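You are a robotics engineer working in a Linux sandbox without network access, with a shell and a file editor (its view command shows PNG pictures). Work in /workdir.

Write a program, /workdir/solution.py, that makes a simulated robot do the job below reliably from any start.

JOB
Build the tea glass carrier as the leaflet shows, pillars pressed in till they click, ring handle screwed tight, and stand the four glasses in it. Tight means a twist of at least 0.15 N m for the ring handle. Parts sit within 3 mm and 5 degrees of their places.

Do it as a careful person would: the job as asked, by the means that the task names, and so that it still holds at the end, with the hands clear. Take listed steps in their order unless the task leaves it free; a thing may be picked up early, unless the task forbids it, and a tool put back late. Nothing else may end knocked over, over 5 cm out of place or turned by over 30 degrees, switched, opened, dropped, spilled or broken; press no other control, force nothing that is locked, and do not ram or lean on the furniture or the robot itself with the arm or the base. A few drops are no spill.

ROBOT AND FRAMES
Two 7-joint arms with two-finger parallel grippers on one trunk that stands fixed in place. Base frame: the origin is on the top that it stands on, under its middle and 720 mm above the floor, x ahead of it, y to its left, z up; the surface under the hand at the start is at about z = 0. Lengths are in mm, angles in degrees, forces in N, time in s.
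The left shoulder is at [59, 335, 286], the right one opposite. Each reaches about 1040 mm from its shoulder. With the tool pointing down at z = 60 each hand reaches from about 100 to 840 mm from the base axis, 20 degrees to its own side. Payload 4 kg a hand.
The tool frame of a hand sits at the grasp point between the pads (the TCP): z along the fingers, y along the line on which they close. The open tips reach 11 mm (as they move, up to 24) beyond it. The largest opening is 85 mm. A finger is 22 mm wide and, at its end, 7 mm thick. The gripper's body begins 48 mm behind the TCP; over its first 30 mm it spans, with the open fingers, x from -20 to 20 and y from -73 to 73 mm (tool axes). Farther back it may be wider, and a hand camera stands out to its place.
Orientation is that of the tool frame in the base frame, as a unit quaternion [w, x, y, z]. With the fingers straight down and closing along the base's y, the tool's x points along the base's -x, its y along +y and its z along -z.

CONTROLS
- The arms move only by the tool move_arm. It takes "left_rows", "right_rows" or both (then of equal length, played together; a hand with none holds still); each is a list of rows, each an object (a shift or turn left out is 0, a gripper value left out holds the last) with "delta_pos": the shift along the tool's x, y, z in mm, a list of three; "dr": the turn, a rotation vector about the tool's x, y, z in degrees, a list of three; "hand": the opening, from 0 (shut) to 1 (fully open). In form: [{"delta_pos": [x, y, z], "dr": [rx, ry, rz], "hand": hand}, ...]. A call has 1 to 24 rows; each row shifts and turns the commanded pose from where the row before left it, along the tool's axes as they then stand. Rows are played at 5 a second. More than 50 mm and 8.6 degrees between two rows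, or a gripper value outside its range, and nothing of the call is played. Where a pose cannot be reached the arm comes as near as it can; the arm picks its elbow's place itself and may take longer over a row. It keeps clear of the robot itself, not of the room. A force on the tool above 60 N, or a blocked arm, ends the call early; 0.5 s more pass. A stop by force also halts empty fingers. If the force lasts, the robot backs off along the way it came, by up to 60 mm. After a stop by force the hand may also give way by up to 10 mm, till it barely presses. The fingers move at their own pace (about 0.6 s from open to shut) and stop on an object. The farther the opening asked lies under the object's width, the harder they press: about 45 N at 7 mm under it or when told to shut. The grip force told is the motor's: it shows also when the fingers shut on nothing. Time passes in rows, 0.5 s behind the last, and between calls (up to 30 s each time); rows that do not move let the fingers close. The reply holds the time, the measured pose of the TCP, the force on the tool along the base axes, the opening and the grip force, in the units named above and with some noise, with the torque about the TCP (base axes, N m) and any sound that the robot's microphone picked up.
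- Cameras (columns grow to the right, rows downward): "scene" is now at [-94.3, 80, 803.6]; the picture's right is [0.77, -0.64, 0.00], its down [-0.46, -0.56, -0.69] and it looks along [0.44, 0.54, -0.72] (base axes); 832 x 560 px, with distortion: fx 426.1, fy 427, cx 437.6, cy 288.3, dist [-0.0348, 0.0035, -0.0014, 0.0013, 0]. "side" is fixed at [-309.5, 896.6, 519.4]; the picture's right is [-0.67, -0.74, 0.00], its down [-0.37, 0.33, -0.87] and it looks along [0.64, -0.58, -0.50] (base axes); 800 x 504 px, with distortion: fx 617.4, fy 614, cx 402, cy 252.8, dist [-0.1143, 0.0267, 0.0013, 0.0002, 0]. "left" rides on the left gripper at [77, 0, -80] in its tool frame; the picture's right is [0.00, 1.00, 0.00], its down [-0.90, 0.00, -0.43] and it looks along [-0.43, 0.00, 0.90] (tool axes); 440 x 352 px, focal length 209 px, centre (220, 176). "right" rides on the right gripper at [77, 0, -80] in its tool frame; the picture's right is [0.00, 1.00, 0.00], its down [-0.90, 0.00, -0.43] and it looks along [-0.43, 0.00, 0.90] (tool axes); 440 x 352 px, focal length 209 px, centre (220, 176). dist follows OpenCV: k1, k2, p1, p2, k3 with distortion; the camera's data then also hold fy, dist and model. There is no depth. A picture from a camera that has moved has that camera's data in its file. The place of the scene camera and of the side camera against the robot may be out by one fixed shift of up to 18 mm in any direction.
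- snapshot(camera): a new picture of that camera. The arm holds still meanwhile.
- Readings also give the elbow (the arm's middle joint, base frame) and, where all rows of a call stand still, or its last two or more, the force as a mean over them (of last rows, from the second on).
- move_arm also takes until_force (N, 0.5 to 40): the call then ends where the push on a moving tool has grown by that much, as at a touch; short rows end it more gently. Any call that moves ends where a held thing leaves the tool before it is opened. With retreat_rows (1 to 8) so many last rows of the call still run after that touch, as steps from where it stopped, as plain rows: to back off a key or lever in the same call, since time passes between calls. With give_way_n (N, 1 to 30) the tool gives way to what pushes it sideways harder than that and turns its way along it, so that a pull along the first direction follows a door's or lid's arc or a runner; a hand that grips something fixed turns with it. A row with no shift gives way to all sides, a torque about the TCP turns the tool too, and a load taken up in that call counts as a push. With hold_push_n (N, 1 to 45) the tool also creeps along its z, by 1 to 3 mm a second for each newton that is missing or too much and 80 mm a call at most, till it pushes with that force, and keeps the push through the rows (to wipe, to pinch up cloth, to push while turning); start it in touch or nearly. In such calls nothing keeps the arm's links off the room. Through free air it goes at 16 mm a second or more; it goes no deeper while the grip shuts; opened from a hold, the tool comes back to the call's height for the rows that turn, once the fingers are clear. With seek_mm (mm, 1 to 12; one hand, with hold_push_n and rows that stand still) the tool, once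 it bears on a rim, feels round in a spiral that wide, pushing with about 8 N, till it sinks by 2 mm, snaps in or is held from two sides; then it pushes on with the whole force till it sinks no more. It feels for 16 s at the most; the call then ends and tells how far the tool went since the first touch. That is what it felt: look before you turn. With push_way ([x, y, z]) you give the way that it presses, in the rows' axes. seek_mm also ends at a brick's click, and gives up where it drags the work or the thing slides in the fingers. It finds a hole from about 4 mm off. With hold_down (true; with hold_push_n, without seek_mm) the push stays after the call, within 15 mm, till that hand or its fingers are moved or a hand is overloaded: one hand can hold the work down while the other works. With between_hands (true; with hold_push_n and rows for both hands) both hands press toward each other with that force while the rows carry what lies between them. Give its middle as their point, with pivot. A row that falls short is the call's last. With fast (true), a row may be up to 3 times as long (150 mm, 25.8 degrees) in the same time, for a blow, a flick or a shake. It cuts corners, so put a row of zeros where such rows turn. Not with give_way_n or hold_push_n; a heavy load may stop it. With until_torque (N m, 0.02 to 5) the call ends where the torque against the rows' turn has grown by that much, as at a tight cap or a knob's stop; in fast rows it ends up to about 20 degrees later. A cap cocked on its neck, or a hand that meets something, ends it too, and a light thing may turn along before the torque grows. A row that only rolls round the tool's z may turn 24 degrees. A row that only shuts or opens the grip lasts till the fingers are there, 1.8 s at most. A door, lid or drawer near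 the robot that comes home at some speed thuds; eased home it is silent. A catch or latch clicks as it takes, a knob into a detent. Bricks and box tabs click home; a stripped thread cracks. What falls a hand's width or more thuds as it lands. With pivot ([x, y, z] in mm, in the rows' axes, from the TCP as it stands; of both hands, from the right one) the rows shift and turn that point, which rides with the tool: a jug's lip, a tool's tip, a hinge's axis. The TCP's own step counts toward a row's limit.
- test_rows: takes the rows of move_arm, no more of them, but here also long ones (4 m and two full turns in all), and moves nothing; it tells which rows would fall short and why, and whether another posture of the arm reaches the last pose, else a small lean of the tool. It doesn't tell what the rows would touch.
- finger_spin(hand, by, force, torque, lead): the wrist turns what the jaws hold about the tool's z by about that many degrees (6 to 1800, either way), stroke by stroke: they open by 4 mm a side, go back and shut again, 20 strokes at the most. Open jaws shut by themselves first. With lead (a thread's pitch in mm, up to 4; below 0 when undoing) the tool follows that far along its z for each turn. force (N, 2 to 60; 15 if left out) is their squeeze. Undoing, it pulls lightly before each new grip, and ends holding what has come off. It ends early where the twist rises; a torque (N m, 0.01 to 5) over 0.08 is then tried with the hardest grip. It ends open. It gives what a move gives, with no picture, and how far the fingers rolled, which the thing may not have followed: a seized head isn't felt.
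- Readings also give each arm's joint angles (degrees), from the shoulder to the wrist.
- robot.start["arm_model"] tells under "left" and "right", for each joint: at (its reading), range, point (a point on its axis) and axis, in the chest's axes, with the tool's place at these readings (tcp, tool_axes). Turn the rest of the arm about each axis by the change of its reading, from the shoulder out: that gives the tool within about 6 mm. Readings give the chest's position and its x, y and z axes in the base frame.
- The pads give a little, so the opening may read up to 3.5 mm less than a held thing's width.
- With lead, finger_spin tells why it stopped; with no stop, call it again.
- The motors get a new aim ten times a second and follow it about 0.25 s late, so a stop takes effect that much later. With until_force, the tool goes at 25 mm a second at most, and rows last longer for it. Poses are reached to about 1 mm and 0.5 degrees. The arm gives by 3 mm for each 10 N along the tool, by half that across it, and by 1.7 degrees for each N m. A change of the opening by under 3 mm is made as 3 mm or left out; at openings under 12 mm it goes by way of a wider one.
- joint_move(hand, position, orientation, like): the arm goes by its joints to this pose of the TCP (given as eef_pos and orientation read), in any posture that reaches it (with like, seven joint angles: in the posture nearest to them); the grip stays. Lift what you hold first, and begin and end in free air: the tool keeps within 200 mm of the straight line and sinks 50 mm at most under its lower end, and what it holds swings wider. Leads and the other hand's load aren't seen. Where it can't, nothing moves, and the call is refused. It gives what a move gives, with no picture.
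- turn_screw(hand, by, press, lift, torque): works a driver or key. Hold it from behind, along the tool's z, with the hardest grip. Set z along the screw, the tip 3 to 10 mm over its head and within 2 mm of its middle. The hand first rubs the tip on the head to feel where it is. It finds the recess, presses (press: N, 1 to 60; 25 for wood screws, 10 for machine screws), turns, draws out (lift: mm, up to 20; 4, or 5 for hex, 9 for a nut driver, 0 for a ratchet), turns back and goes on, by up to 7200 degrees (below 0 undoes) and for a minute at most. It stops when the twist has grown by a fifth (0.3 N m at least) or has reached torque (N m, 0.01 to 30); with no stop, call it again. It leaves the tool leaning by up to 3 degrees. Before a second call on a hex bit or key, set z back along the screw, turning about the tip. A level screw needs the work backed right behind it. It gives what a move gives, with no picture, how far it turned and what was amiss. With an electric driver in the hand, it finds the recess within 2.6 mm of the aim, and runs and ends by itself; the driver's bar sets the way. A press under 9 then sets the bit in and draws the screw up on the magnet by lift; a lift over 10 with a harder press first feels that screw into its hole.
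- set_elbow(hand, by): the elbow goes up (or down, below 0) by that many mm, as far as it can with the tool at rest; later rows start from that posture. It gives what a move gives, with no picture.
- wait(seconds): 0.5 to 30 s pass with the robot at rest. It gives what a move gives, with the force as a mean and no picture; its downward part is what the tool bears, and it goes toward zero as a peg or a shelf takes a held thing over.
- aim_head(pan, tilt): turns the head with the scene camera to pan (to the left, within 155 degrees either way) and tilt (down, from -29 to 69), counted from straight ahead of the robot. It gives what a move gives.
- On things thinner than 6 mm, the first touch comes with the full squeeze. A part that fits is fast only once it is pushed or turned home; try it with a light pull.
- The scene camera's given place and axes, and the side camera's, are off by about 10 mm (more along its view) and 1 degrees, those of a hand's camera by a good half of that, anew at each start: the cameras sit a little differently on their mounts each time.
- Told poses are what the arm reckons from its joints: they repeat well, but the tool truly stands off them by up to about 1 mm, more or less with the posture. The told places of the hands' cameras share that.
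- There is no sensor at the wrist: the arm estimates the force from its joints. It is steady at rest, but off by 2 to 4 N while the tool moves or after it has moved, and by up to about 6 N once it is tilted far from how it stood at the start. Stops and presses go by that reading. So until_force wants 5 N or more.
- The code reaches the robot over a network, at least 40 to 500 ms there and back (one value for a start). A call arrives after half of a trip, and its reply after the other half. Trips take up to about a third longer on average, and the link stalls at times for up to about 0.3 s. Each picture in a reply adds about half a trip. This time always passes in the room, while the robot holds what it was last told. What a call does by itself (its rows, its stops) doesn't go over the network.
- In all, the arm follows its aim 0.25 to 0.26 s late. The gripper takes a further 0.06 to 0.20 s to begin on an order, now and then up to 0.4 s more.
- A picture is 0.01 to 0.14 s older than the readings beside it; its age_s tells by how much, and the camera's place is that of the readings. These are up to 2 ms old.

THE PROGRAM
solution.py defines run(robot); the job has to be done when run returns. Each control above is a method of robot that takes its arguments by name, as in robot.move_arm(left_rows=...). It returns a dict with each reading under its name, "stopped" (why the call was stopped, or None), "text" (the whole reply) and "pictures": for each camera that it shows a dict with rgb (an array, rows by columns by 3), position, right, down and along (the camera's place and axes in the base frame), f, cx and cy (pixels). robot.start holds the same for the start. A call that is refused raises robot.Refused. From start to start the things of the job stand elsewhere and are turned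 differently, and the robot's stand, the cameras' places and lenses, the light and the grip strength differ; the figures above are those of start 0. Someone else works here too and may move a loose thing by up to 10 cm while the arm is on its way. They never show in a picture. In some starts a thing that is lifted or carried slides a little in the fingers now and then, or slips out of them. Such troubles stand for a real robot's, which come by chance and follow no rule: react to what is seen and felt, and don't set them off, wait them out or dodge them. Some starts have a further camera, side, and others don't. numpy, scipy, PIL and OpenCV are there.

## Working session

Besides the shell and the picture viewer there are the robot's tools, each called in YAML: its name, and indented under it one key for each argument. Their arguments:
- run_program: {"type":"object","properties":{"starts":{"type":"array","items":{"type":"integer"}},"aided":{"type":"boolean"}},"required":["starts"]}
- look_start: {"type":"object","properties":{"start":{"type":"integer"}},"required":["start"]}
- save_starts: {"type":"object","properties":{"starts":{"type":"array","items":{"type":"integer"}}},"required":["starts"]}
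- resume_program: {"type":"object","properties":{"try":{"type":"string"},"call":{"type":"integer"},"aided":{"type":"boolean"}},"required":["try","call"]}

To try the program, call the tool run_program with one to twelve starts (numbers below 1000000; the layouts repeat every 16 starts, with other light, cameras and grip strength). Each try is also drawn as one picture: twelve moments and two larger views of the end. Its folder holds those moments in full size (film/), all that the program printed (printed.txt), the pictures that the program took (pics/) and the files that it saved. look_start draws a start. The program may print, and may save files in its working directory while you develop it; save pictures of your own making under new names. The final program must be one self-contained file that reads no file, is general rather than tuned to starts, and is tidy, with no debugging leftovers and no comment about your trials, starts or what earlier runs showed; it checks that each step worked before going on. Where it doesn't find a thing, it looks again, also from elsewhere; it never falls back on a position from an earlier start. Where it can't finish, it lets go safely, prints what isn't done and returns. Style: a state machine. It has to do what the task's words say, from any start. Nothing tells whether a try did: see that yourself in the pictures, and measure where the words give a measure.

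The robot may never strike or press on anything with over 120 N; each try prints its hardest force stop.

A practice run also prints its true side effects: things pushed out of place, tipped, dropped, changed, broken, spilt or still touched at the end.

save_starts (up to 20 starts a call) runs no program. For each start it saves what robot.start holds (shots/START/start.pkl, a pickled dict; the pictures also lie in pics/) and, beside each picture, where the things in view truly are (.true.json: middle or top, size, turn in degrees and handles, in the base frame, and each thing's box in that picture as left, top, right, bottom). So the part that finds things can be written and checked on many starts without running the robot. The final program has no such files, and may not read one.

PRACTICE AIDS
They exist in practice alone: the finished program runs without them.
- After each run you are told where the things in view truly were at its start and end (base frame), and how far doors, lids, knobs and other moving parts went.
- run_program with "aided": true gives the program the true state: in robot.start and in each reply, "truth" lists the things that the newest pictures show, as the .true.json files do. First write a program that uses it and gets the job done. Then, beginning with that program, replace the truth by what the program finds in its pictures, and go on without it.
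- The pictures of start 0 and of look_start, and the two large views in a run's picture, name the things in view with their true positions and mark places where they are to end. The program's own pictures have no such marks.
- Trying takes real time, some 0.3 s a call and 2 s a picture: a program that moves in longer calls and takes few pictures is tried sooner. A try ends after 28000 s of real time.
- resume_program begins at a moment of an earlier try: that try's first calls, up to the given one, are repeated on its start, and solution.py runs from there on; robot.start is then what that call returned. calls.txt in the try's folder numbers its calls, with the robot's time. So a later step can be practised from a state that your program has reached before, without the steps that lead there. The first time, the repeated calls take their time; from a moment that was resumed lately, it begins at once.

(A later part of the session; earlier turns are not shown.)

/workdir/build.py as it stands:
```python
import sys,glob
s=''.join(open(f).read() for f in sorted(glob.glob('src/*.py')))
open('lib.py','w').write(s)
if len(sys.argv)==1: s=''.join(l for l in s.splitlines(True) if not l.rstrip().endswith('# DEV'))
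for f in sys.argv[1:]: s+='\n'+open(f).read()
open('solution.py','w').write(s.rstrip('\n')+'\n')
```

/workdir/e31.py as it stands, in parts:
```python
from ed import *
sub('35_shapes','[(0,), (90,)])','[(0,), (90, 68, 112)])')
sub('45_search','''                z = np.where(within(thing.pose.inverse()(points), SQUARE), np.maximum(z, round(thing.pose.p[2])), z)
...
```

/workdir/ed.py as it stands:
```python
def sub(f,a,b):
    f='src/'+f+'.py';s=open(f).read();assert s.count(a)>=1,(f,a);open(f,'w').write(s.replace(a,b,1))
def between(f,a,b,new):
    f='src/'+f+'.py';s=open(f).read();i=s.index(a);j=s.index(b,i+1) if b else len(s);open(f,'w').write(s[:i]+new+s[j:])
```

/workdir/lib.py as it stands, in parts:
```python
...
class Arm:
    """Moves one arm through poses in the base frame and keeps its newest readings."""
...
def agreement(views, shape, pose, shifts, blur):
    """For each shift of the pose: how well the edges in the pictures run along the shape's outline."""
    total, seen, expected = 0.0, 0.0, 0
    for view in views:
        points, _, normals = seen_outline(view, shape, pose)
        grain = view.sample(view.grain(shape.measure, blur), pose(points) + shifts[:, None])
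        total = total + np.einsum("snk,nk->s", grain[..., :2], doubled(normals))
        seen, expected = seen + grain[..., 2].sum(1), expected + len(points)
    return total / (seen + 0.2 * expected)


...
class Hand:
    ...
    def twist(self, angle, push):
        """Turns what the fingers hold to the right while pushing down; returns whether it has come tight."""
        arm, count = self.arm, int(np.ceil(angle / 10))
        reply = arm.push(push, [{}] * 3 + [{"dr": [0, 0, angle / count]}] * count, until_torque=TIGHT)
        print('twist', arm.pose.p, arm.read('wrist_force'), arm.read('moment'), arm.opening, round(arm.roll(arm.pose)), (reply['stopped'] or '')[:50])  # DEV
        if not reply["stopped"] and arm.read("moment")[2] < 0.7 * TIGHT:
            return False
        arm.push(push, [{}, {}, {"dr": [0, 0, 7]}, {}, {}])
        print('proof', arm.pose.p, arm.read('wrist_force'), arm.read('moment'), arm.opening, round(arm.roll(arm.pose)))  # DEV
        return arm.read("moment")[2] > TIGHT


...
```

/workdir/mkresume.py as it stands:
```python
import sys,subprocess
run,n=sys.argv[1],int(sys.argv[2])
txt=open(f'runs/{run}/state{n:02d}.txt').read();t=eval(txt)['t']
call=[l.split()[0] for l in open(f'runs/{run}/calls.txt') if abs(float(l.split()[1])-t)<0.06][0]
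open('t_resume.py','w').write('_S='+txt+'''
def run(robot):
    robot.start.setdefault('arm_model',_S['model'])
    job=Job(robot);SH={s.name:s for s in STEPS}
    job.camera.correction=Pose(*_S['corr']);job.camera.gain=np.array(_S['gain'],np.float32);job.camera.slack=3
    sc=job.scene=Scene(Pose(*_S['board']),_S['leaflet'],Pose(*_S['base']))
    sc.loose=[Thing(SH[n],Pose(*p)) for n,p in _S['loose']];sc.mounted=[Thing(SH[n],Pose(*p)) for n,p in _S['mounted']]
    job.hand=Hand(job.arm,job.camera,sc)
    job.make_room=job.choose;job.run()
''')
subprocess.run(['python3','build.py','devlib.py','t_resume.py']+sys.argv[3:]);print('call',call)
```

View /workdir/runs/041_start5040/film.png

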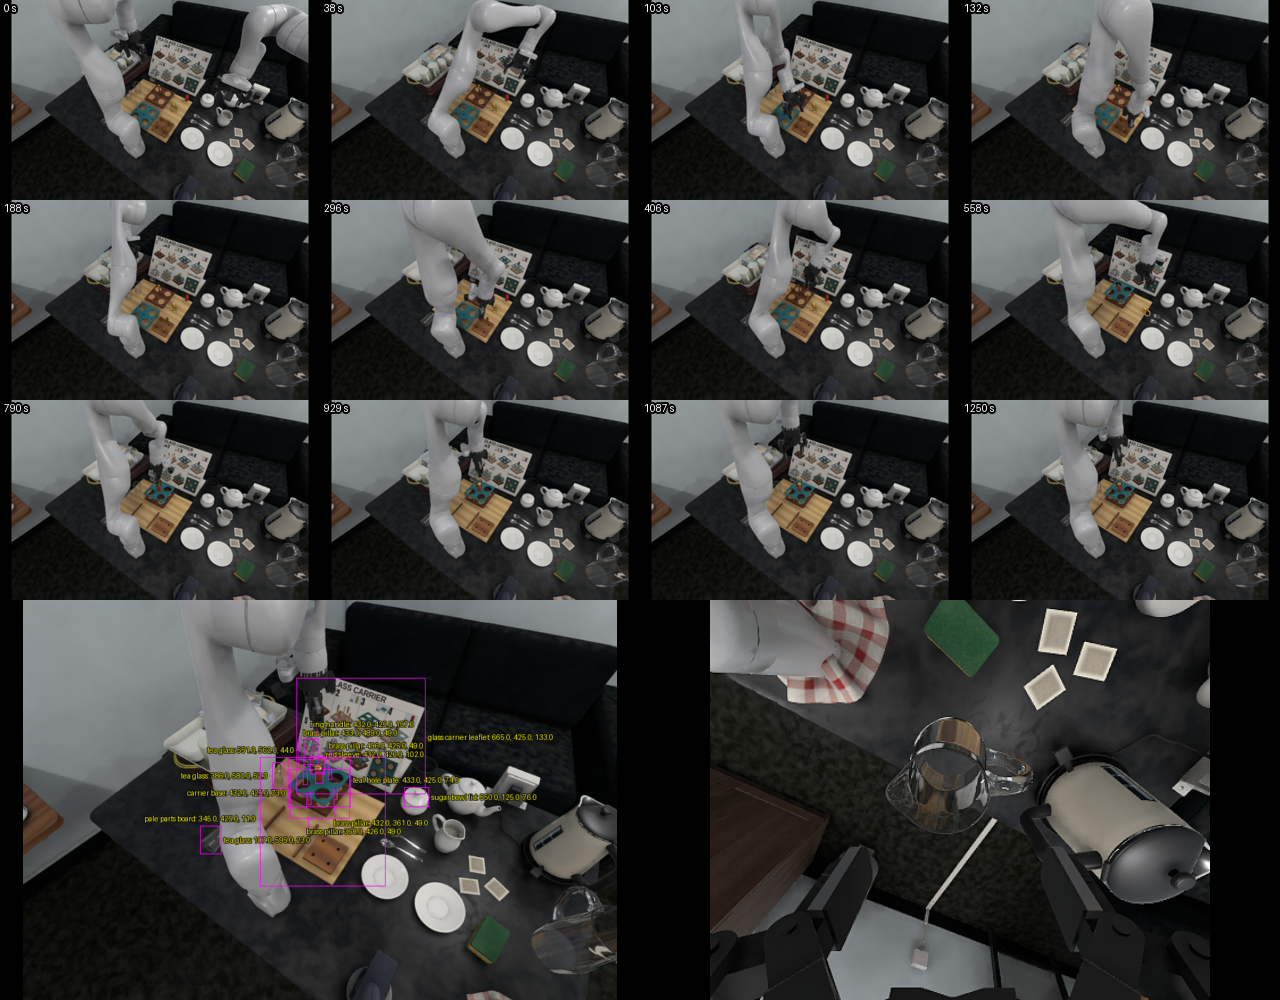

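```bash
cd /workdir && grep -a -n -B32 -m1 "rows must be" runs/041_start5040/log.txt | cut -c1-190; grep -n "arm.play\|self.play\|\.push(" src/*.py
```

```text
307-twist [430.  426.7 174.4] [-6.6  0.6 23.6] [ 0.12 -0.35 -0.08] 6.8 90 
308-== tighten 791.7
309-elbow 166 667.0 [ 0.38 -0.12  0.39] [ 21.2  24.4  49.  110.9 -22.3  55.  -65.3]
310-base [430.6  425.67  77.01] -0.80 sup 0.85 n 131
311-twist [429.8 427.1 173.7] [-5.7 -0.7 22.6] [ 0.18 -0.21 -0.27] 6.8 90 
312-== tighten 811.9
313-elbow 180 668.1 [ 0.92 -0.33 -0.41] [ 20.9  24.1  48.  111.2 -21.8  54.1 -66.5]
314-base [430.79 425.5   77.01] -0.81 sup 0.86 n 132
315-twist [430.6 426.4 174. ] [-6.7 -1.2 22. ] [ 0.19  0.07 -0.3 ] 6.8 90 
316-== tighten 830.4
317-elbow 169 670.1 [0.33 0.04 0.19] [ 18.9  23.5  45.4 111.1 -20.6  53.8 -66.9]
318-base [431.45 425.46  77.02] -0.84 sup 0.86 n 130
319-twist [431.  426.6 172.6] [-7.4 -0.4 23.4] [ 0.14 -0.11 -0.02] 6.8 90 
320-== tighten 845.9
321-elbow 153 668.9 [ 0.58 -0.32 -0.22] [ 18.9  23.7  45.4 111.1 -20.9  53.7 -66.9]
322-base [431.33 425.57  77.02] -0.85 sup 0.87 n 131
323-twist [430.6 427.3 172.2] [-6.4  1.4 20.1] [ 0.3  -0.2  -0.23] 6.8 90 
324-== tighten 865.2
325-elbow 151 666.9 [0.1  0.57 0.88] [ 20.9  24.3  48.7 111.3 -22.8  54.2 -64.7]
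326-base [432.1  425.44  77.02] -0.77 sup 0.89 n 129
327-twist [431.3 426.6 171.6] [-7.2  0.8 21.1] [ 0.5  -0.01 -0.18] 6.8 90 
328-== tighten 883.7
329-base [432.46 425.53  77.03] -0.71 sup 0.87 n 132
330-twist [431.3 425.4 171.5] [-0.8 -2.9  3.2] [ 0.44 -0.12  0.06] 6.8 -42 stopped in row 9 (left hand): the torque grew by t
331-proof [431.2 425.5 171.4] [-6.  -3.9 22.3] [ 0.49 -0.06  0.01] 6.8 -35
332-== tighten 898.3
333-base [432.56 425.12  77.03] -0.83 sup 0.90 n 132
334-twist [432.6 425.5 171.3] [-0.3  0.   1.9] [ 0.   -0.28 -0.17] 6.8 47 stopped in row 12 (left hand): the torque grew by 
335-proof [432.6 425.5 171.2] [-5.8 -1.6 21.5] [ 0.34 -0.13 -0.01] 6.8 53
336-== tighten 913.4
337-elbow 144 667.9 [-0.3  0.  -0.2] [  19.4   24.1   46.   111.2  -21.5   53.6 -102.8]
338-base [433.   425.14  77.03] -0.58 sup 0.88 n 130
339:Setback: the rows must be a list of 1 to 24 entries.
src/20_arm.py:131:            reply = self.play(rows, **options)
src/20_arm.py:147:        reply = self.play(rows, hold_push_n=force, push_way=(-UP @ self.pose.R).tolist(), **options)
src/20_arm.py:163:        self.play([{"hand": float(np.clip(opening / MAX_OPENING, 0, 1))}])
src/50_plan.py:79:        return min(MAX_OPENING, self.width + self.play)
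src/60_hand.py:194:            arm.push(11, [{}] * 4)
src/60_hand.py:263:        reply = arm.push(push, [{}] * 3 + [{"dr": [0, 0, angle / count]}] * count, until_torque=TIGHT)
src/60_hand.py:267:        arm.push(push, [{}, {}, {"dr": [0, 0, 7]}, {}, {}])
src/70_job.py:310:        arm.play([{}] * 4)
```

```bash
cd /workdir && for r in 5008 5023 5024 5050; do echo "--- $r"; grep -a -B12 -A14 "not where it was" runs/041_start$r/log.txt | grep -a -v "^seated\|^rim\|^off seat\|^base\|^board\|^elbow" | cut -c1-170; done
```

```text
--- 5008
plate play [ 0.88  0.04 48.  ] 0.28623913543405766 1.0 140
== choose 647.2
MOUNT cost 1.0187979905265512
== fetch 647.2
refit glass [385.83 580.6   51.5 ] d [ 1.67 -0.56 -0.  ] tilt 0.0 sup 0.96 n 47 score 0.74
      v82 true-est [ 1.2 -0.6  0.5] tilt 0/0.0
MOUNT cost 0.795215206671379
plan MOUNT Grasp(station=array([ 0.,  0., 32.]), width=54, depth=12, yaw=315, lean=-10, bank=0, play=26)
refit glass [386.95 579.89  51.5 ] d [ 1.13 -0.71 -0.  ] tilt 0.0 sup 0.85 n 110 score 0.62
      v83 true-est [0.  0.1 0.5] tilt 0/0.0
refit glass [387.17 579.38  51.51] d [ 0.21 -0.51  0.  ] tilt 0.0 sup 0.59 n 170 score -0.01
      v84 true-est [ 53.  -16.9   0.5] tilt 0/0.0
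Setback: the glass is not where it was.
== recover 660.5
== survey 665.6
   glass [439.64 563.27  51.5 ] 0 0.69
--- 5023
plate play [-0.14  0.5  47.99] 0.3715133412810536 0.9858156028368794 141
== choose 562.7
MOUNT cost 1.0964016394529932
== fetch 562.7
refit glass [297.77 380.79  51.5 ] d [-0.5   1.03  0.  ] tilt 0.0 sup 0.98 n 58 score 0.73
      v84 true-est [ 1.2 -0.8  0.5] tilt 0/0.0
MOUNT cost 1.0811920771952988
plan MOUNT Grasp(station=array([ 0.,  0., 32.]), width=54, depth=12, yaw=75, lean=10, bank=0, play=26)
refit glass [297.96 380.85  51.5 ] d [0.2  0.06 0.  ] tilt 0.0 sup 0.97 n 112 score 0.75
      v85 true-est [ 1.  -0.8  0.5] tilt 0/0.0
refit glass [298.   380.83  51.51] d [ 0.03 -0.01  0.  ] tilt 0.0 sup 0.65 n 169 score -0.03
      v86 true-est [-70.  -59.8   0.5] tilt 0/0.0
Setback: the glass is not where it was.
== recover 572.9
== survey 577.6
   glass [420.25 387.88  51.51] 0 0.65
--- 5024
proof [433.2 421.7 170.3] [-6.2 -2.7 22.3] [0.11 0.06 0.56] 7.1 -57
== check 622.7
== gauge 625.6
plate play [ 0.84 -0.48 47.99] 0.23130042959673283 1.0 145
== choose 634.5
MOUNT cost 1.0916128796099953
== fetch 634.5
refit glass [383.67 582.34  51.5 ] d [-0.52  1.8   0.  ] tilt 0.0 sup 0.17 n 58 score 0.08
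      v80 true-est [ 55.8 -22.5   0.5] tilt 0/0.0
Setback: the glass is not where it was.
== recover 639.6
== survey 644.8
--- 5050
proof [429.8 223.7 170.3] [-9.3  1.6 23.8] [-0.2   0.09  0.72] 7.3 -75
== check 821.2
== gauge 824.8
plate play [-0.46 -0.05 48.  ] -0.30751997645813456 1.0 149
== choose 837.2
MOUNT cost 1.2656970089948278
== fetch 837.2
refit glass [295.95 382.1   51.5 ] d [-3.78  1.29  0.  ] tilt 0.0 sup 0.20 n 60 score 0.04
      v94 true-est [-77.7  23.2   0.5] tilt 0/0.0
Setback: the glass is not where it was.
== recover 845.1
== survey 851.9
UNWIND [ 125.9   15.1   77.   133.7   33.7   39.  -136.4]
UNWOUND [32.1  0.7 13.1 87.2  0.1 92.1  0.8] [363.9 223.9 408.5]
```

```bash
cd /workdir && python3 - <<'E'
from ed import *
sub('60_hand','arm, count = self.arm, int(np.ceil(angle / 10))','arm, count = self.arm, int(np.clip(np.ceil(angle / 10), 1, Arm.ROWS_PER_CALL - 3))')
sub('35_shapes','total, seen, expected = 0.0, 0.0, 0\n','total, seen, expected = np.zeros(len(shifts)), 0.0, 1\n')
E
ls runs/041_start5040/state*; awk '$2>912 && $2<935' runs/041_start5040/calls.txt | tr '\n' ';'; python3 mkresume.py 041_start5040 6 && sed -i 's/job.make_room=job.choose/sc.loose=[t for t in sc.loose if t.shape is GLASS];job.make_room=job.survey/' t_resume.py && python3 build.py devlib.py t_resume.py
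```

```text
runs/041_start5040/state00.txt
runs/041_start5040/state00_1.txt
runs/041_start5040/state01.txt
runs/041_start5040/state02.txt
runs/041_start5040/state03.txt
runs/041_start5040/state04.txt
runs/041_start5040/state05.txt
runs/041_start5040/state06.txt
runs/041_start5040/state06_2.txt
687 913.4 s move_arm;688 914.3 s move_arm;689 917.6 s move_arm;690 920.0 s set_elbow;691 920.1 s snapshot;692 921.1 s move_arm;693 922.0 s move_arm;694 923.6 s move_arm;695 925.0 s move_arm;696 926.2 s move_arm;697 927.4 s move_arm;698 928.7 s move_arm;699 929.9 s move_arm;700 932.7 s move_arm;call 390
```

resume_program:
  try: "041_start5040"
  call: 698
  aided: true

```text
start 5040: the program ran to its end; ended at 1538 s after 479 calls; force stops 0; side effects: none; picture: runs/042_start5040/film.png
truly, at the start (base frame, mm): teal hole plate middle [249.0, 425.0, 22.0], turned -90.0 degrees; red sleeve middle [504.0, 252.0, 34.0], turned 98.0 degrees; tea glass middle [107.0, 595.0, 23.0], turned 92.0 degrees; tea glass middle [309.0, 605.0, 52.0], turned 90.0 degrees; tea glass middle [384.0, 580.0, 52.0], turned -90.0 degrees; tea glass middle [551.0, 562.0, 44.0], turned -165.0 degrees; brass pillar middle [217.0, 307.0, 41.0], turned -90.0 degrees; brass pillar middle [217.0, 252.0, 41.0], turned -90.0 degrees; brass pillar middle [272.0, 307.0, 41.0], turned -90.0 degrees; brass pillar middle [272.0, 252.0, 41.0], turned -90.0 degrees; ring handle middle [397.0, 287.0, 18.0], turned -47.0 degrees; milk jug middle [480.0, 0.0, 50.0], turned 60.0 degrees; sugar bowl lid middle [550.0, 125.0, 76.0], turned -90.0 degrees; teaspoon middle [380.0, 90.0, 7.0], turned 93.0 degrees; teaspoon middle [420.0, 90.0, 7.0], turned 86.0 degrees; saucer middle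 [275.0, 95.0, 9.0], turned -90.0 degrees
truly, at the end (base frame, mm): teal hole plate middle [433.0, 426.0, 74.0], turned -90.0 degrees; red sleeve middle [432.0, 426.0, 102.0], turned 128.0 degrees; tea glass middle [392.0, 384.0, 72.0], turned -75.0 degrees; tea glass middle [472.0, 385.0, 72.0], turned 31.0 degrees; tea glass middle [393.0, 466.0, 72.0], turned -104.0 degrees; tea glass middle [472.0, 466.0, 72.0], turned -154.0 degrees; brass pillar middle [432.0, 361.0, 49.0], turned -120.0 degrees; brass pillar middle [432.0, 489.0, 49.0], turned -28.0 degrees; brass pillar middle [496.0, 426.0, 49.0], turned -75.0 degrees; brass pillar middle [368.0, 425.0, 49.0], turned 4.0 degrees; ring handle middle [432.0, 425.0, 157.0], turned 85.0 degrees; carrier base middle [432.0, 425.0, 73.0], turned -90.0 degrees; mug middle [383.0, 775.0, 124.0], turned -128.0 degrees; glass carrier leaflet middle [665.0, 425.0, 133.0], turned -90.0 degrees; tea cup middle [473.0, 781.0, 116.0], turned -97.0 degrees; tea cup middle [547.0, 773.0, 116.0], turned -92.0 degrees
```

```bash
cd /workdir && grep -a -E "Setback|HEARD|twist|proof|Not done|is built|BUG" runs/042*/log.txt | cut -c1-200; echo; grep -a -h "^proof" runs/041*/log.txt | cut -c1-120; python3 build.py devlib.py; pyflakes solution.py 2>/dev/null | head
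```

```text
twist [432.  425.1 173.1] [-1.1  0.   0.9] [0.02 0.03 0.13] 6.8 -76 stopped in row 9 (left hand): the torque grew by t
proof [432.  425.2 173. ] [-7.  -2.5 22.4] [ 0.1  -0.16  0.56] 7.2 -70
The carrier is built and the four glasses stand in it.

proof [433.4 424.7 170. ] [-4.8 -0.7 22.1] [-0.1   0.32  0.28] 7.3 89
proof [433.8 422.2 169.9] [-4.5 -2.1 21.9] [-0.02  0.1   0.13] 8.1 -78
proof [433.8 424.8 169.8] [-5.9  1.  21.9] [-0.08  0.26  0.35] 9.1 -65
proof [435.4 423.9 167.3] [-6.2  0.1 20.4] [ 0.08 -0.01  0.68] 18.7 -20
proof [429.7 174.8 170.1] [-5.6  2.3 20.8] [ 0.   -0.12  0.11] 7.1 96
proof [428.2 172.9 170.7] [-7.7  0.6 21.6] [ 0.18 -0.03  0.23] 7.1 -64
proof [428.2 173.5 170.5] [-6.2  2.2 23. ] [-0.13 -0.05  0.8 ] 7.1 -54
proof [434.2 224.  171.2] [-5.8  1.8 19.4] [-0.2   0.02  0.42] 7.2 -72
proof [433.9 223.4 170.7] [-6.   1.  22.7] [0.15 0.11 0.57] 7.2 -66
proof [433.2 224.4 170. ] [-6.8  1.  23.9] [-0.15  0.17  0.41] 7.2 -58
proof [433.7 224.3 169.8] [-3.7  0.1 20.9] [-0.05  0.5   0.64] 7.2 -51
proof [378.1 174.6 170.2] [-7.9  2.7 20.1] [ 0.28 -0.09  0.39] 7.2 -65
proof [376.9 174.9 169.8] [-8.5  4.1 21.9] [-0.28  0.25  0.5 ] 7.2 -58
proof [428.3 225.3 169.9] [-2.3  2.9 23.8] [-0.32  0.51  0.49] 7.2 97
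proof [433.  421.5 170.2] [-6.4 -3.7 21.6] [0.29 0.11 0.45] 7.1 -63
proof [433.2 421.7 170.3] [-6.2 -2.7 22.3] [0.11 0.06 0.56] 7.1 -57
proof [428.2 225.2 169.9] [-5.4  0.6 21.3] [0.44 0.28 0.36] 7.0 93
proof [427.6 224.9 170.5] [-6.  -0.9 22.1] [0.22 0.44 0.61] 7.0 -75
proof [433.8 223.8 170.1] [-9.8  1.9 24.4] [ 0.25 -0.08  0.45] 7.1 96
proof [433.9 223.5 169.8] [-8.7 -2.4 22.6] [0.3  0.03 0.94] 7.1 -69
proof [431.2 425.5 171.4] [-6.  -3.9 22.3] [ 0.49 -0.06  0.01] 6.8 -35
proof [432.6 425.5 171.2] [-5.8 -1.6 21.5] [ 0.34 -0.13 -0.01] 6.8 53
proof [431.6 224.6 170.3] [-3.4  4.1 22.5] [-0.05  0.1   0.42] 7.3 96
proof [429.8 223.7 170.3] [-9.3  1.6 23.8] [-0.2   0.09  0.72] 7.3 -75
proof [430.1 225.9 170.6] [-3.8  1.  21.2] [0.32 0.14 0.5 ] 7.2 96
```

run_program:
  starts: [6001,6002,6005,6006,6007,6008,6009,6012,6013,6014,6015,6016]
  aided: true

```text
start 6001: the program ran to its end; ended at 927 s after 750 calls; force stops 0; side effects: none; picture: runs/043_start6001/film.png
truly, at the start (base frame, mm): teal hole plate middle [249.0, 225.0, 22.0], turned -90.0 degrees; red sleeve middle [538.0, 137.0, 25.0], turned -114.0 degrees; tea glass middle [185.0, 398.0, 52.0], turned -70.0 degrees; tea glass middle [299.0, 380.0, 52.0], turned -90.0 degrees; tea glass middle [384.0, 380.0, 52.0], turned -90.0 degrees; tea glass middle [469.0, 380.0, 52.0], turned -90.0 degrees; brass pillar middle [217.0, 107.0, 41.0], turned -90.0 degrees; brass pillar middle [217.0, 52.0, 41.0], turned -90.0 degrees; brass pillar middle [272.0, 107.0, 41.0], turned -90.0 degrees; brass pillar middle [272.0, 52.0, 41.0], turned -90.0 degrees; ring handle middle [514.0, 49.0, 13.0], turned -149.0 degrees; mug middle [383.0, 575.0, 124.0], turned -128.0 degrees;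 mug middle [314.0, 582.0, 124.0], turned -114.0 degrees; tea cup middle [473.0, 581.0, 116.0], turned -97.0 degrees; tea cup middle [547.0, 573.0, 116.0], turned -92.0 degrees; serving tray middle [450.0, 650.0, 100.0], turned -90.0 degrees
truly, at the end (base frame, mm): teal hole plate middle [427.0, 225.0, 74.0], turned -89.0 degrees; red sleeve middle [427.0, 225.0, 102.0], turned -113.0 degrees; tea glass middle [387.0, 184.0, 72.0], turned 140.0 degrees; tea glass middle [469.0, 186.0, 72.0], turned -119.0 degrees; tea glass middle [386.0, 263.0, 72.0], turned -104.0 degrees; tea glass middle [466.0, 267.0, 72.0], turned -164.0 degrees; brass pillar middle [426.0, 289.0, 49.0], turned -14.0 degrees; brass pillar middle [429.0, 161.0, 49.0], turned -74.0 degrees; brass pillar middle [363.0, 224.0, 49.0], turned -44.0 degrees; brass pillar middle [491.0, 226.0, 49.0], turned -45.0 degrees; ring handle middle [427.0, 225.0, 157.0], turned -126.0 degrees; carrier base middle [427.0, 225.0, 73.0], turned -89.0 degrees; pale parts board middle [343.0, 225.0, 11.0], turned -90.0 degrees; glass carrier leaflet middle [665.0, 225.0, 133.0], turned -90.0 degrees; tea bag middle [382.0, -325.0, 4.0], turned 24.0 degrees; saucer middle [275.0, -270.0, 9.0], turned -90.0 degrees

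start 6002: the program ran to its end; ended at 996 s after 672 calls; force stops 0; side effects: none; picture: runs/043_start6002/film.png
truly, at the start (base frame, mm): teal hole plate middle [249.0, 225.0, 22.0], turned -90.0 degrees; red sleeve middle [493.0, 107.0, 34.0], turned 129.0 degrees; tea glass middle [203.0, 349.0, 52.0], turned -14.0 degrees; tea glass middle [299.0, 380.0, 52.0], turned -90.0 degrees; tea glass middle [384.0, 380.0, 52.0], turned -90.0 degrees; tea glass middle [460.0, 354.0, 52.0], turned -84.0 degrees; brass pillar middle [217.0, 107.0, 41.0], turned -90.0 degrees; brass pillar middle [217.0, 52.0, 41.0], turned -90.0 degrees; brass pillar middle [272.0, 107.0, 41.0], turned -90.0 degrees; brass pillar middle [272.0, 52.0, 41.0], turned -90.0 degrees; ring handle middle [384.0, 33.0, 18.0], turned -167.0 degrees; tea cup middle [473.0, 581.0, 116.0], turned -97.0 degrees; mug middle [383.0, 575.0, 124.0], turned -128.0 degrees; tea cup middle [547.0, 573.0, 116.0], turned -92.0 degrees; serving tray middle [450.0, 650.0, 100.0], turned -90.0 degrees; mug middle [314.0, 582.0, 124.0], turned -114.0 degrees
truly, at the end (base frame, mm): teal hole plate middle [434.0, 224.0, 74.0], turned -90.0 degrees; red sleeve middle [433.0, 224.0, 102.0], turned 143.0 degrees; tea glass middle [474.0, 264.0, 72.0], turned 15.0 degrees; tea glass middle [473.0, 184.0, 72.0], turned -120.0 degrees; tea glass middle [393.0, 184.0, 72.0], turned -180.0 degrees; tea glass middle [393.0, 264.0, 72.0], turned -61.0 degrees; brass pillar middle [369.0, 224.0, 49.0], turned -98.0 degrees; brass pillar middle [497.0, 224.0, 49.0], turned -45.0 degrees; brass pillar middle [433.0, 160.0, 49.0], turned -60.0 degrees; brass pillar middle [433.0,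 288.0, 49.0], turned -75.0 degrees; ring handle middle [433.0, 224.0, 157.0], turned -112.0 degrees; carrier base middle [433.0, 224.0, 73.0], turned -90.0 degrees; pale parts board middle [344.0, 224.0, 11.0], turned -90.0 degrees; tea bag middle [382.0, -325.0, 4.0], turned 24.0 degrees; saucer middle [275.0, -270.0, 9.0], turned -90.0 degrees; milk jug middle [480.0, -200.0, 50.0], turned 60.0 degrees

start 6005: the program ran to its end; ended at 810 s after 614 calls; force stops 0; side effects: none; picture: runs/043_start6005/film.png
truly, at the start (base frame, mm): teal hole plate middle [249.0, 225.0, 22.0], turned -90.0 degrees; red sleeve middle [487.0, 12.0, 34.0], turned 78.0 degrees; tea glass middle [198.0, 396.0, 52.0], turned 85.0 degrees; tea glass middle [306.0, 350.0, 52.0], turned -122.0 degrees; tea glass middle [384.0, 380.0, 52.0], turned -90.0 degrees; tea glass middle [494.0, 387.0, 52.0], turned 28.0 degrees; brass pillar middle [217.0, 107.0, 41.0], turned -90.0 degrees; brass pillar middle [217.0, 52.0, 41.0], turned -90.0 degrees; brass pillar middle [272.0, 107.0, 41.0], turned -90.0 degrees; brass pillar middle [272.0, 52.0, 41.0], turned -90.0 degrees; ring handle middle [366.0, 70.0, 18.0], turned -46.0 degrees; mug middle [383.0, 575.0, 124.0], turned -128.0 degrees; tea cup middle [473.0, 581.0, 116.0], turned -97.0 degrees; serving tray middle [450.0, 650.0, 100.0], turned -90.0 degrees; mug middle [314.0, 582.0, 124.0], turned -114.0 degrees; tea cup middle [547.0, 573.0, 116.0], turned -92.0 degrees
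truly, at the end (base frame, mm): teal hole plate middle [429.0, 225.0, 74.0], turned -90.0 degrees; red sleeve middle [430.0, 225.0, 102.0], turned 95.0 degrees; tea glass middle [469.0, 265.0, 72.0], turned 102.0 degrees; tea glass middle [389.0, 265.0, 72.0], turned -91.0 degrees; tea glass middle [390.0, 184.0, 72.0], turned -120.0 degrees; tea glass middle [470.0, 183.0, 72.0], turned 74.0 degrees; brass pillar middle [429.0, 161.0, 49.0], turned -46.0 degrees; brass pillar middle [430.0, 289.0, 49.0], turned -15.0 degrees; brass pillar middle [366.0, 225.0, 49.0], turned -90.0 degrees; brass pillar middle [494.0, 224.0, 49.0], turned -34.0 degrees; ring handle middle [430.0, 225.0, 157.0], turned -112.0 degrees; carrier base middle [430.0, 225.0, 73.0], turned -90.0 degrees; glass carrier leaflet middle [665.0, 225.0, 133.0], turned -90.0 degrees; pale parts board middle [343.0, 225.0, 11.0], turned -90.0 degrees; tea bag middle [382.0, -325.0, 4.0], turned 24.0 degrees; saucer middle [275.0, -270.0, 9.0], turned -90.0 degrees

start 6006: the program ran to its end; ended at 1069 s after 744 calls; force stops 0; side effects: none; picture: runs/043_start6006/film.png
truly, at the start (base frame, mm): teal hole plate middle [249.0, 275.0, 22.0], turned -90.0 degrees; red sleeve middle [534.0, 137.0, 25.0], turned -40.0 degrees; tea glass middle [206.0, 453.0, 52.0], turned 76.0 degrees; tea glass middle [299.0, 430.0, 52.0], turned -90.0 degrees; tea glass middle [384.0, 430.0, 52.0], turned -90.0 degrees; tea glass middle [458.0, 424.0, 52.0], turned -108.0 degrees; brass pillar middle [217.0, 157.0, 41.0], turned -90.0 degrees; brass pillar middle [217.0, 102.0, 41.0], turned -90.0 degrees; brass pillar middle [272.0, 157.0, 41.0], turned -90.0 degrees; brass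 pillar middle [272.0, 102.0, 41.0], turned -90.0 degrees; ring handle middle [395.0, 81.0, 18.0], turned -28.0 degrees; mug middle [383.0, 625.0, 124.0], turned -128.0 degrees; tea cup middle [473.0, 631.0, 116.0], turned -97.0 degrees; mug middle [314.0, 632.0, 124.0], turned -114.0 degrees; tea cup middle [547.0, 623.0, 116.0], turned -92.0 degrees; sugar bowl lid middle [550.0, -25.0, 76.0], turned -90.0 degrees
truly, at the end (base frame, mm): teal hole plate middle [433.0, 275.0, 74.0], turned -88.0 degrees; red sleeve middle [433.0, 275.0, 102.0], turned -23.0 degrees; tea glass middle [473.0, 235.0, 72.0], turned 3.0 degrees; tea glass middle [394.0, 233.0, 72.0], turned -148.0 degrees; tea glass middle [390.0, 313.0, 72.0], turned -103.0 degrees; tea glass middle [471.0, 315.0, 72.0], turned 164.0 degrees; brass pillar middle [434.0, 211.0, 49.0], turned -58.0 degrees; brass pillar middle [430.0, 339.0, 49.0], turned -1.0 degrees; brass pillar middle [496.0, 277.0, 49.0], turned -58.0 degrees; brass pillar middle [368.0, 273.0, 49.0], turned -6.0 degrees; ring handle middle [432.0, 275.0, 157.0], turned -130.0 degrees; carrier base middle [432.0, 275.0, 73.0], turned -88.0 degrees; glass carrier leaflet middle [665.0, 275.0, 133.0], turned -90.0 degrees; pale parts board middle [344.0, 275.0, 11.0], turned -90.0 degrees; tea bag middle [382.0, -275.0, 4.0], turned 24.0 degrees; saucer middle [275.0, -220.0, 9.0], turned -90.0 degrees

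start 6007: the program ran to its end; ended at 1398 s after 940 calls; force stops 0; side effects: none; picture: runs/043_start6007/film.png
truly, at the start (base frame, mm): teal hole plate middle [249.0, 225.0, 22.0], turned -90.0 degrees; red sleeve middle [506.0, 19.0, 34.0], turned -61.0 degrees; tea glass middle [190.0, 387.0, 52.0], turned 59.0 degrees; tea glass middle [273.0, 371.0, 52.0], turned 107.0 degrees; tea glass middle [384.0, 380.0, 52.0], turned -90.0 degrees; tea glass middle [469.0, 380.0, 52.0], turned -90.0 degrees; brass pillar middle [217.0, 107.0, 41.0], turned -90.0 degrees; brass pillar middle [217.0, 52.0, 41.0], turned -90.0 degrees; brass pillar middle [272.0, 107.0, 41.0], turned -90.0 degrees; brass pillar middle [272.0, 52.0, 41.0], turned -90.0 degrees; ring handle middle [393.0, 16.0, 16.0], turned 25.0 degrees; mug middle [383.0, 575.0, 124.0], turned -128.0 degrees; mug middle [314.0, 582.0, 124.0], turned -114.0 degrees; tea cup middle [473.0, 581.0, 116.0], turned -97.0 degrees; sugar bowl lid middle [550.0, -75.0, 76.0], turned -90.0 degrees; teaspoon middle [380.0, -110.0, 7.0], turned 93.0 degrees
truly, at the end (base frame, mm): teal hole plate middle [434.0, 222.0, 74.0], turned -89.0 degrees; red sleeve middle [434.0, 223.0, 102.0], turned -44.0 degrees; tea glass middle [473.0, 262.0, 72.0], turned 45.0 degrees; tea glass middle [475.0, 183.0, 72.0], turned 48.0 degrees; tea glass middle [395.0, 183.0, 72.0], turned -139.0 degrees; tea glass middle [393.0, 263.0, 72.0], turned 1.0 degrees; brass pillar middle [369.0, 222.0, 49.0], turned -90.0 degrees; brass pillar middle [497.0, 223.0, 49.0], turned -44.0 degrees; brass pillar middle [434.0, 159.0, 49.0], turned 33.0 degrees; brass pillar middle [433.0, 287.0, 49.0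], turned -14.0 degrees; ring handle middle [433.0, 223.0, 157.0], turned -141.0 degrees; carrier base middle [433.0, 223.0, 73.0], turned -90.0 degrees; glass carrier leaflet middle [655.0, 216.0, 133.0], turned -90.0 degrees; pale parts board middle [344.0, 224.0, 11.0], turned -90.0 degrees; tea bag middle [382.0, -325.0, 4.0], turned 24.0 degrees; saucer middle [275.0, -270.0, 9.0], turned -90.0 degrees

start 6008: the program ran to its end; ended at 1217 s after 771 calls; force stops 0; side effects: none; picture: runs/043_start6008/film.png
truly, at the start (base frame, mm): teal hole plate middle [249.0, 225.0, 22.0], turned -90.0 degrees; red sleeve middle [472.0, 67.0, 34.0], turned -93.0 degrees; tea glass middle [210.0, 406.0, 52.0], turned -8.0 degrees; tea glass middle [291.0, 364.0, 52.0], turned -104.0 degrees; tea glass middle [382.0, 395.0, 52.0], turned -141.0 degrees; tea glass middle [499.0, 361.0, 52.0], turned -157.0 degrees; brass pillar middle [217.0, 107.0, 41.0], turned -90.0 degrees; brass pillar middle [217.0, 52.0, 41.0], turned -90.0 degrees; brass pillar middle [272.0, 107.0, 41.0], turned -90.0 degrees; brass pillar middle [272.0, 52.0, 41.0], turned -90.0 degrees; ring handle middle [421.0, 104.0, 18.0], turned 96.0 degrees; tea cup middle [473.0, 581.0, 116.0], turned -97.0 degrees; mug middle [383.0, 575.0, 124.0], turned -128.0 degrees; tea cup middle [547.0, 573.0, 116.0], turned -92.0 degrees; mug middle [314.0, 582.0, 124.0], turned -114.0 degrees; serving tray middle [450.0, 650.0, 100.0], turned -90.0 degrees
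truly, at the end (base frame, mm): teal hole plate middle [433.0, 221.0, 74.0], turned -90.0 degrees; red sleeve middle [433.0, 222.0, 102.0], turned -102.0 degrees; tea glass middle [472.0, 181.0, 72.0], turned -54.0 degrees; tea glass middle [392.0, 181.0, 72.0], turned -134.0 degrees; tea glass middle [392.0, 261.0, 72.0], turned -171.0 degrees; tea glass middle [472.0, 262.0, 72.0], turned 142.0 degrees; brass pillar middle [432.0, 158.0, 49.0], turned -45.0 degrees; brass pillar middle [432.0, 286.0, 49.0], turned 0.0 degrees; brass pillar middle [368.0, 222.0, 49.0], turned -90.0 degrees; brass pillar middle [496.0, 222.0, 49.0], turned -45.0 degrees; ring handle middle [432.0, 222.0, 157.0], turned -153.0 degrees; carrier base middle [432.0, 222.0, 73.0], turned -90.0 degrees; glass carrier leaflet middle [665.0, 225.0, 133.0], turned -90.0 degrees; pale parts board middle [344.0, 224.0, 11.0], turned -90.0 degrees; tea bag middle [382.0, -325.0, 4.0], turned 24.0 degrees; saucer middle [275.0, -270.0, 9.0], turned -90.0 degrees

start 6009: the program ran to its end; ended at 1049 s after 667 calls; force stops 0; side effects: none; picture: runs/043_start6009/film.png
truly, at the start (base frame, mm): teal hole plate middle [249.0, 225.0, 22.0], turned -90.0 degrees; red sleeve middle [458.0, 107.0, 34.0], turned -41.0 degrees; tea glass middle [189.0, 365.0, 52.0], turned -70.0 degrees; tea glass middle [290.0, 358.0, 52.0], turned -179.0 degrees; tea glass middle [384.0, 380.0, 52.0], turned -90.0 degrees; tea glass middle [508.0, 390.0, 52.0], turned -79.0 degrees; brass pillar middle [217.0, 107.0, 41.0], turned -90.0 degrees; brass pillar middle [217.0, 52.0, 41.0], turned -90.0 degrees; brass pillar middle [272.0, 107.0, 41.0], turned -90.0 degrees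; brass pillar middle [272.0, 52.0, 41.0], turned -90.0 degrees; ring handle middle [511.0, 7.0, 10.0], turned -45.0 degrees; mug middle [383.0, 575.0, 124.0], turned -128.0 degrees; tea cup middle [473.0, 581.0, 116.0], turned -97.0 degrees; tea cup middle [547.0, 573.0, 116.0], turned -92.0 degrees; mug middle [314.0, 582.0, 124.0], turned -114.0 degrees; serving tray middle [450.0, 650.0, 100.0], turned -90.0 degrees
truly, at the end (base frame, mm): teal hole plate middle [430.0, 225.0, 74.0], turned -89.0 degrees; red sleeve middle [430.0, 225.0, 102.0], turned -27.0 degrees; tea glass middle [389.0, 184.0, 72.0], turned 125.0 degrees; tea glass middle [468.0, 265.0, 72.0], turned 167.0 degrees; tea glass middle [388.0, 264.0, 72.0], turned -44.0 degrees; tea glass middle [470.0, 184.0, 72.0], turned -108.0 degrees; brass pillar middle [429.0, 289.0, 49.0], turned -14.0 degrees; brass pillar middle [493.0, 225.0, 49.0], turned -44.0 degrees; brass pillar middle [430.0, 161.0, 49.0], turned -59.0 degrees; brass pillar middle [365.0, 224.0, 49.0], turned -89.0 degrees; ring handle middle [429.0, 225.0, 157.0], turned -124.0 degrees; carrier base middle [429.0, 225.0, 73.0], turned -89.0 degrees; pale parts board middle [343.0, 225.0, 11.0], turned -90.0 degrees; glass carrier leaflet middle [665.0, 225.0, 133.0], turned -90.0 degrees; tea bag middle [382.0, -325.0, 4.0], turned 24.0 degrees; saucer middle [275.0, -270.0, 9.0], turned -90.0 degrees

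start 6012: the program ran to its end; ended at 1676 s after 1014 calls; force stops 0; side effects: none; picture: runs/043_start6012/film.png
truly, at the start (base frame, mm): teal hole plate middle [249.0, 225.0, 22.0], turned -90.0 degrees; red sleeve middle [494.0, 94.0, 34.0], turned -4.0 degrees; tea glass middle [211.0, 393.0, 52.0], turned 101.0 degrees; tea glass middle [312.0, 362.0, 52.0], turned -84.0 degrees; tea glass middle [396.0, 403.0, 52.0], turned 17.0 degrees; tea glass middle [497.0, 344.0, 52.0], turned -170.0 degrees; brass pillar middle [217.0, 107.0, 41.0], turned -90.0 degrees; brass pillar middle [217.0, 52.0, 41.0], turned -90.0 degrees; brass pillar middle [272.0, 107.0, 41.0], turned -90.0 degrees; brass pillar middle [272.0, 52.0, 41.0], turned -90.0 degrees; ring handle middle [397.0, 91.0, 18.0], turned 150.0 degrees; mug middle [383.0, 575.0, 124.0], turned -128.0 degrees; tea cup middle [472.0, 581.0, 116.0], turned -97.0 degrees; mug middle [314.0, 582.0, 124.0], turned -114.0 degrees; serving tray middle [450.0, 650.0, 100.0], turned -90.0 degrees; tea cup middle [547.0, 574.0, 116.0], turned -92.0 degrees
truly, at the end (base frame, mm): teal hole plate middle [434.0, 222.0, 74.0], turned -80.0 degrees; red sleeve middle [434.0, 222.0, 102.0], turned 22.0 degrees; tea glass middle [480.0, 190.0, 72.0], turned 56.0 degrees; tea glass middle [464.0, 268.0, 72.0], turned -104.0 degrees; tea glass middle [401.0, 175.0, 72.0], turned -33.0 degrees; tea glass middle [385.0, 254.0, 72.0], turned -70.0 degrees; brass pillar middle [496.0, 234.0, 49.0], turned -52.0 degrees; brass pillar middle [421.0, 285.0, 49.0], turned -65.0 degrees; brass pillar middle [370.0, 211.0, 49.0], turned -80.0 degrees; brass pillar middle [444.0, 159.0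, 49.0], turned -35.0 degrees; ring handle middle [433.0, 222.0, 157.0], turned -136.0 degrees; carrier base middle [433.0, 222.0, 73.0], turned -80.0 degrees; glass carrier leaflet middle [665.0, 225.0, 133.0], turned -90.0 degrees; pale parts board middle [344.0, 224.0, 11.0], turned -90.0 degrees; tea bag middle [382.0, -325.0, 4.0], turned 24.0 degrees; saucer middle [275.0, -270.0, 9.0], turned -90.0 degrees

start 6013: the program ran to its end; ended at 1018 s after 682 calls; force stops 0; side effects: none; picture: runs/043_start6013/film.png
truly, at the start (base frame, mm): teal hole plate middle [199.0, 175.0, 22.0], turned -90.0 degrees; red sleeve middle [456.0, -23.0, 34.0], turned -153.0 degrees; tea glass middle [164.0, 330.0, 52.0], turned -90.0 degrees; tea glass middle [249.0, 330.0, 52.0], turned -90.0 degrees; tea glass middle [334.0, 302.0, 52.0], turned -172.0 degrees; tea glass middle [433.0, 322.0, 52.0], turned 47.0 degrees; brass pillar middle [167.0, 57.0, 41.0], turned -90.0 degrees; brass pillar middle [167.0, 2.0, 41.0], turned -90.0 degrees; brass pillar middle [222.0, 57.0, 41.0], turned -90.0 degrees; brass pillar middle [222.0, 2.0, 41.0], turned -90.0 degrees; ring handle middle [400.0, -20.0, 18.0], turned -85.0 degrees; mug middle [333.0, 525.0, 124.0], turned -128.0 degrees; tea cup middle [423.0, 531.0, 116.0], turned -97.0 degrees; glass carrier leaflet middle [615.0, 175.0, 133.0], turned -90.0 degrees; mug middle [264.0, 532.0, 124.0], turned -114.0 degrees; tea cup middle [497.0, 523.0, 116.0], turned -92.0 degrees
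truly, at the end (base frame, mm): teal hole plate middle [384.0, 173.0, 74.0], turned -85.0 degrees; red sleeve middle [383.0, 173.0, 102.0], turned -133.0 degrees; tea glass middle [338.0, 209.0, 72.0], turned 35.0 degrees; tea glass middle [426.0, 136.0, 72.0], turned -115.0 degrees; tea glass middle [418.0, 217.0, 72.0], turned -122.0 degrees; tea glass middle [346.0, 128.0, 72.0], turned 7.0 degrees; brass pillar middle [446.0, 178.0, 49.0], turned -40.0 degrees; brass pillar middle [319.0, 167.0, 49.0], turned -10.0 degrees; brass pillar middle [388.0, 109.0, 49.0], turned -100.0 degrees; brass pillar middle [377.0, 236.0, 49.0], turned -3.0 degrees; ring handle middle [383.0, 173.0, 157.0], turned -144.0 degrees; carrier base middle [383.0, 173.0, 73.0], turned -85.0 degrees; pale parts board middle [294.0, 174.0, 11.0], turned -90.0 degrees; milk jug middle [430.0, -250.0, 50.0], turned 60.0 degrees; tea bag middle [332.0, -375.0, 4.0], turned 24.0 degrees; glass carrier leaflet middle [615.0, 175.0, 133.0], turned -90.0 degrees

start 6014: the program ran to its end; ended at 1206 s after 748 calls; force stops 0; side effects: none; picture: runs/043_start6014/film.png
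truly, at the start (base frame, mm): teal hole plate middle [249.0, 225.0, 22.0], turned -90.0 degrees; red sleeve middle [481.0, 23.0, 34.0], turned 160.0 degrees; tea glass middle [208.0, 344.0, 52.0], turned 3.0 degrees; tea glass middle [299.0, 380.0, 52.0], turned -90.0 degrees; tea glass middle [392.0, 359.0, 52.0], turned -61.0 degrees; tea glass middle [548.0, 378.0, 43.0], turned -100.0 degrees; brass pillar middle [217.0, 107.0, 41.0], turned -90.0 degrees; brass pillar middle [217.0, 52.0, 41.0], turned -90.0 degrees; brass pillar middle [272.0, 107.0, 41.0], turned -90.0 degrees; brass pillar middle [272.0, 52.0, 41.0], turned -90.0 degrees; ring handle middle [526.0, 59.0, 13.0], turned -76.0 degrees; mug middle [383.0, 575.0, 124.0], turned -128.0 degrees; tea cup middle [473.0, 581.0, 116.0], turned -97.0 degrees; tea cup middle [547.0, 573.0, 116.0], turned -92.0 degrees; mug middle [314.0, 582.0, 124.0], turned -114.0 degrees; serving tray middle [450.0, 650.0, 100.0], turned -90.0 degrees
truly, at the end (base frame, mm): teal hole plate middle [433.0, 224.0, 74.0], turned -87.0 degrees; red sleeve middle [432.0, 224.0, 102.0], turned 176.0 degrees; tea glass middle [474.0, 186.0, 72.0], turned -28.0 degrees; tea glass middle [394.0, 181.0, 72.0], turned -132.0 degrees; tea glass middle [390.0, 262.0, 72.0], turned -58.0 degrees; tea glass middle [470.0, 266.0, 72.0], turned -86.0 degrees; brass pillar middle [435.0, 160.0, 49.0], turned -42.0 degrees; brass pillar middle [429.0, 288.0, 49.0], turned -12.0 degrees; brass pillar middle [368.0, 221.0, 49.0], turned -87.0 degrees; brass pillar middle [496.0, 227.0, 49.0], turned -42.0 degrees; ring handle middle [432.0, 224.0, 157.0], turned 53.0 degrees; carrier base middle [432.0, 224.0, 73.0], turned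 -87.0 degrees; glass carrier leaflet middle [665.0, 225.0, 133.0], turned -90.0 degrees; pale parts board middle [344.0, 224.0, 11.0], turned -90.0 degrees; tea bag middle [382.0, -325.0, 4.0], turned 24.0 degrees; saucer middle [275.0, -270.0, 9.0], turned -90.0 degrees

start 6015: the program ran to its end; ended at 965 s after 762 calls; force stops 0; side effects: none; picture: runs/043_start6015/film.png
truly, at the start (base frame, mm): teal hole plate middle [249.0, 225.0, 22.0], turned -90.0 degrees; red sleeve middle [499.0, 113.0, 34.0], turned 28.0 degrees; tea glass middle [130.0, 406.0, 23.0], turned 108.0 degrees; tea glass middle [299.0, 380.0, 52.0], turned -90.0 degrees; tea glass middle [420.0, 386.0, 52.0], turned -36.0 degrees; tea glass middle [506.0, 340.0, 52.0], turned 0.0 degrees; brass pillar middle [217.0, 107.0, 41.0], turned -90.0 degrees; brass pillar middle [217.0, 52.0, 41.0], turned -90.0 degrees; brass pillar middle [272.0, 107.0, 41.0], turned -90.0 degrees; brass pillar middle [272.0, 52.0, 41.0], turned -90.0 degrees; ring handle middle [484.0, 20.0, 13.0], turned -171.0 degrees; tea cup middle [472.0, 581.0, 116.0], turned -97.0 degrees; tea cup middle [547.0, 574.0, 116.0], turned -92.0 degrees; mug middle [383.0, 575.0, 124.0], turned -128.0 degrees; serving tray middle [450.0, 650.0, 100.0], turned -90.0 degrees; mug middle [314.0, 582.0, 124.0], turned -114.0 degrees
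truly, at the end (base frame, mm): teal hole plate middle [429.0, 224.0, 74.0], turned -89.0 degrees; red sleeve middle [430.0, 225.0, 102.0], turned 46.0 degrees; tea glass middle [390.0, 185.0, 72.0], turned 31.0 degrees; tea glass middle [469.0, 265.0, 72.0], turned -119.0 degrees; tea glass middle [470.0, 185.0, 72.0], turned -109.0 degrees; tea glass middle [389.0, 262.0, 72.0], turned 92.0 degrees; brass pillar middle [428.0, 288.0, 49.0], turned -73.0 degrees; brass pillar middle [366.0, 223.0, 49.0], turned -44.0 degrees; brass pillar middle [431.0, 160.0, 49.0], turned -58.0 degrees; brass pillar middle [494.0, 226.0, 49.0], turned -88.0 degrees; ring handle middle [430.0, 224.0, 157.0], turned -126.0 degrees; carrier base middle [430.0, 224.0, 73.0], turned -89.0 degrees; glass carrier leaflet middle [665.0, 225.0, 133.0], turned -90.0 degrees; pale parts board middle [343.0, 225.0, 11.0], turned -90.0 degrees; tea bag middle [382.0, -325.0, 4.0], turned 24.0 degrees; saucer middle [275.0, -270.0, 9.0], turned -90.0 degrees

start 6016: the program ran to its end; ended at 1281 s after 788 calls; force stops 0; side effects: none; picture: runs/043_start6016/film.png
truly, at the start (base frame, mm): teal hole plate middle [249.0, 425.0, 22.0], turned -90.0 degrees; red sleeve middle [504.0, 252.0, 34.0], turned 98.0 degrees; tea glass middle [107.0, 595.0, 23.0], turned 92.0 degrees; tea glass middle [309.0, 605.0, 52.0], turned 90.0 degrees; tea glass middle [384.0, 580.0, 52.0], turned -90.0 degrees; tea glass middle [551.0, 562.0, 44.0], turned -165.0 degrees; brass pillar middle [217.0, 307.0, 41.0], turned -90.0 degrees; brass pillar middle [217.0, 252.0, 41.0], turned -90.0 degrees; brass pillar middle [272.0, 307.0, 41.0], turned -90.0 degrees; brass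 pillar middle [272.0, 252.0, 41.0], turned -90.0 degrees; ring handle middle [397.0, 287.0, 18.0], turned -47.0 degrees; mug middle [383.0, 775.0, 124.0], turned -128.0 degrees; tea cup middle [473.0, 781.0, 116.0], turned -97.0 degrees; mug middle [314.0, 782.0, 124.0], turned -114.0 degrees; milk jug middle [480.0, 0.0, 50.0], turned 60.0 degrees; tea cup middle [547.0, 773.0, 116.0], turned -92.0 degrees
truly, at the end (base frame, mm): teal hole plate middle [435.0, 427.0, 74.0], turned -90.0 degrees; red sleeve middle [435.0, 427.0, 102.0], turned 126.0 degrees; tea glass middle [395.0, 385.0, 72.0], turned 123.0 degrees; tea glass middle [475.0, 387.0, 72.0], turned 61.0 degrees; tea glass middle [394.0, 467.0, 72.0], turned -104.0 degrees; tea glass middle [474.0, 466.0, 72.0], turned -154.0 degrees; brass pillar middle [435.0, 363.0, 49.0], turned -120.0 degrees; brass pillar middle [499.0, 427.0, 49.0], turned -45.0 degrees; brass pillar middle [371.0, 426.0, 49.0], turned 61.0 degrees; brass pillar middle [434.0, 491.0, 49.0], turned -45.0 degrees; ring handle middle [435.0, 427.0, 157.0], turned -105.0 degrees; carrier base middle [435.0, 427.0, 73.0], turned -90.0 degrees; pale parts board middle [345.0, 426.0, 11.0], turned -90.0 degrees; mug middle [383.0, 775.0, 124.0], turned -128.0 degrees; mug middle [314.0, 782.0, 124.0], turned -114.0 degrees; glass carrier leaflet middle [665.0, 425.0, 133.0], turned -90.0 degrees
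```

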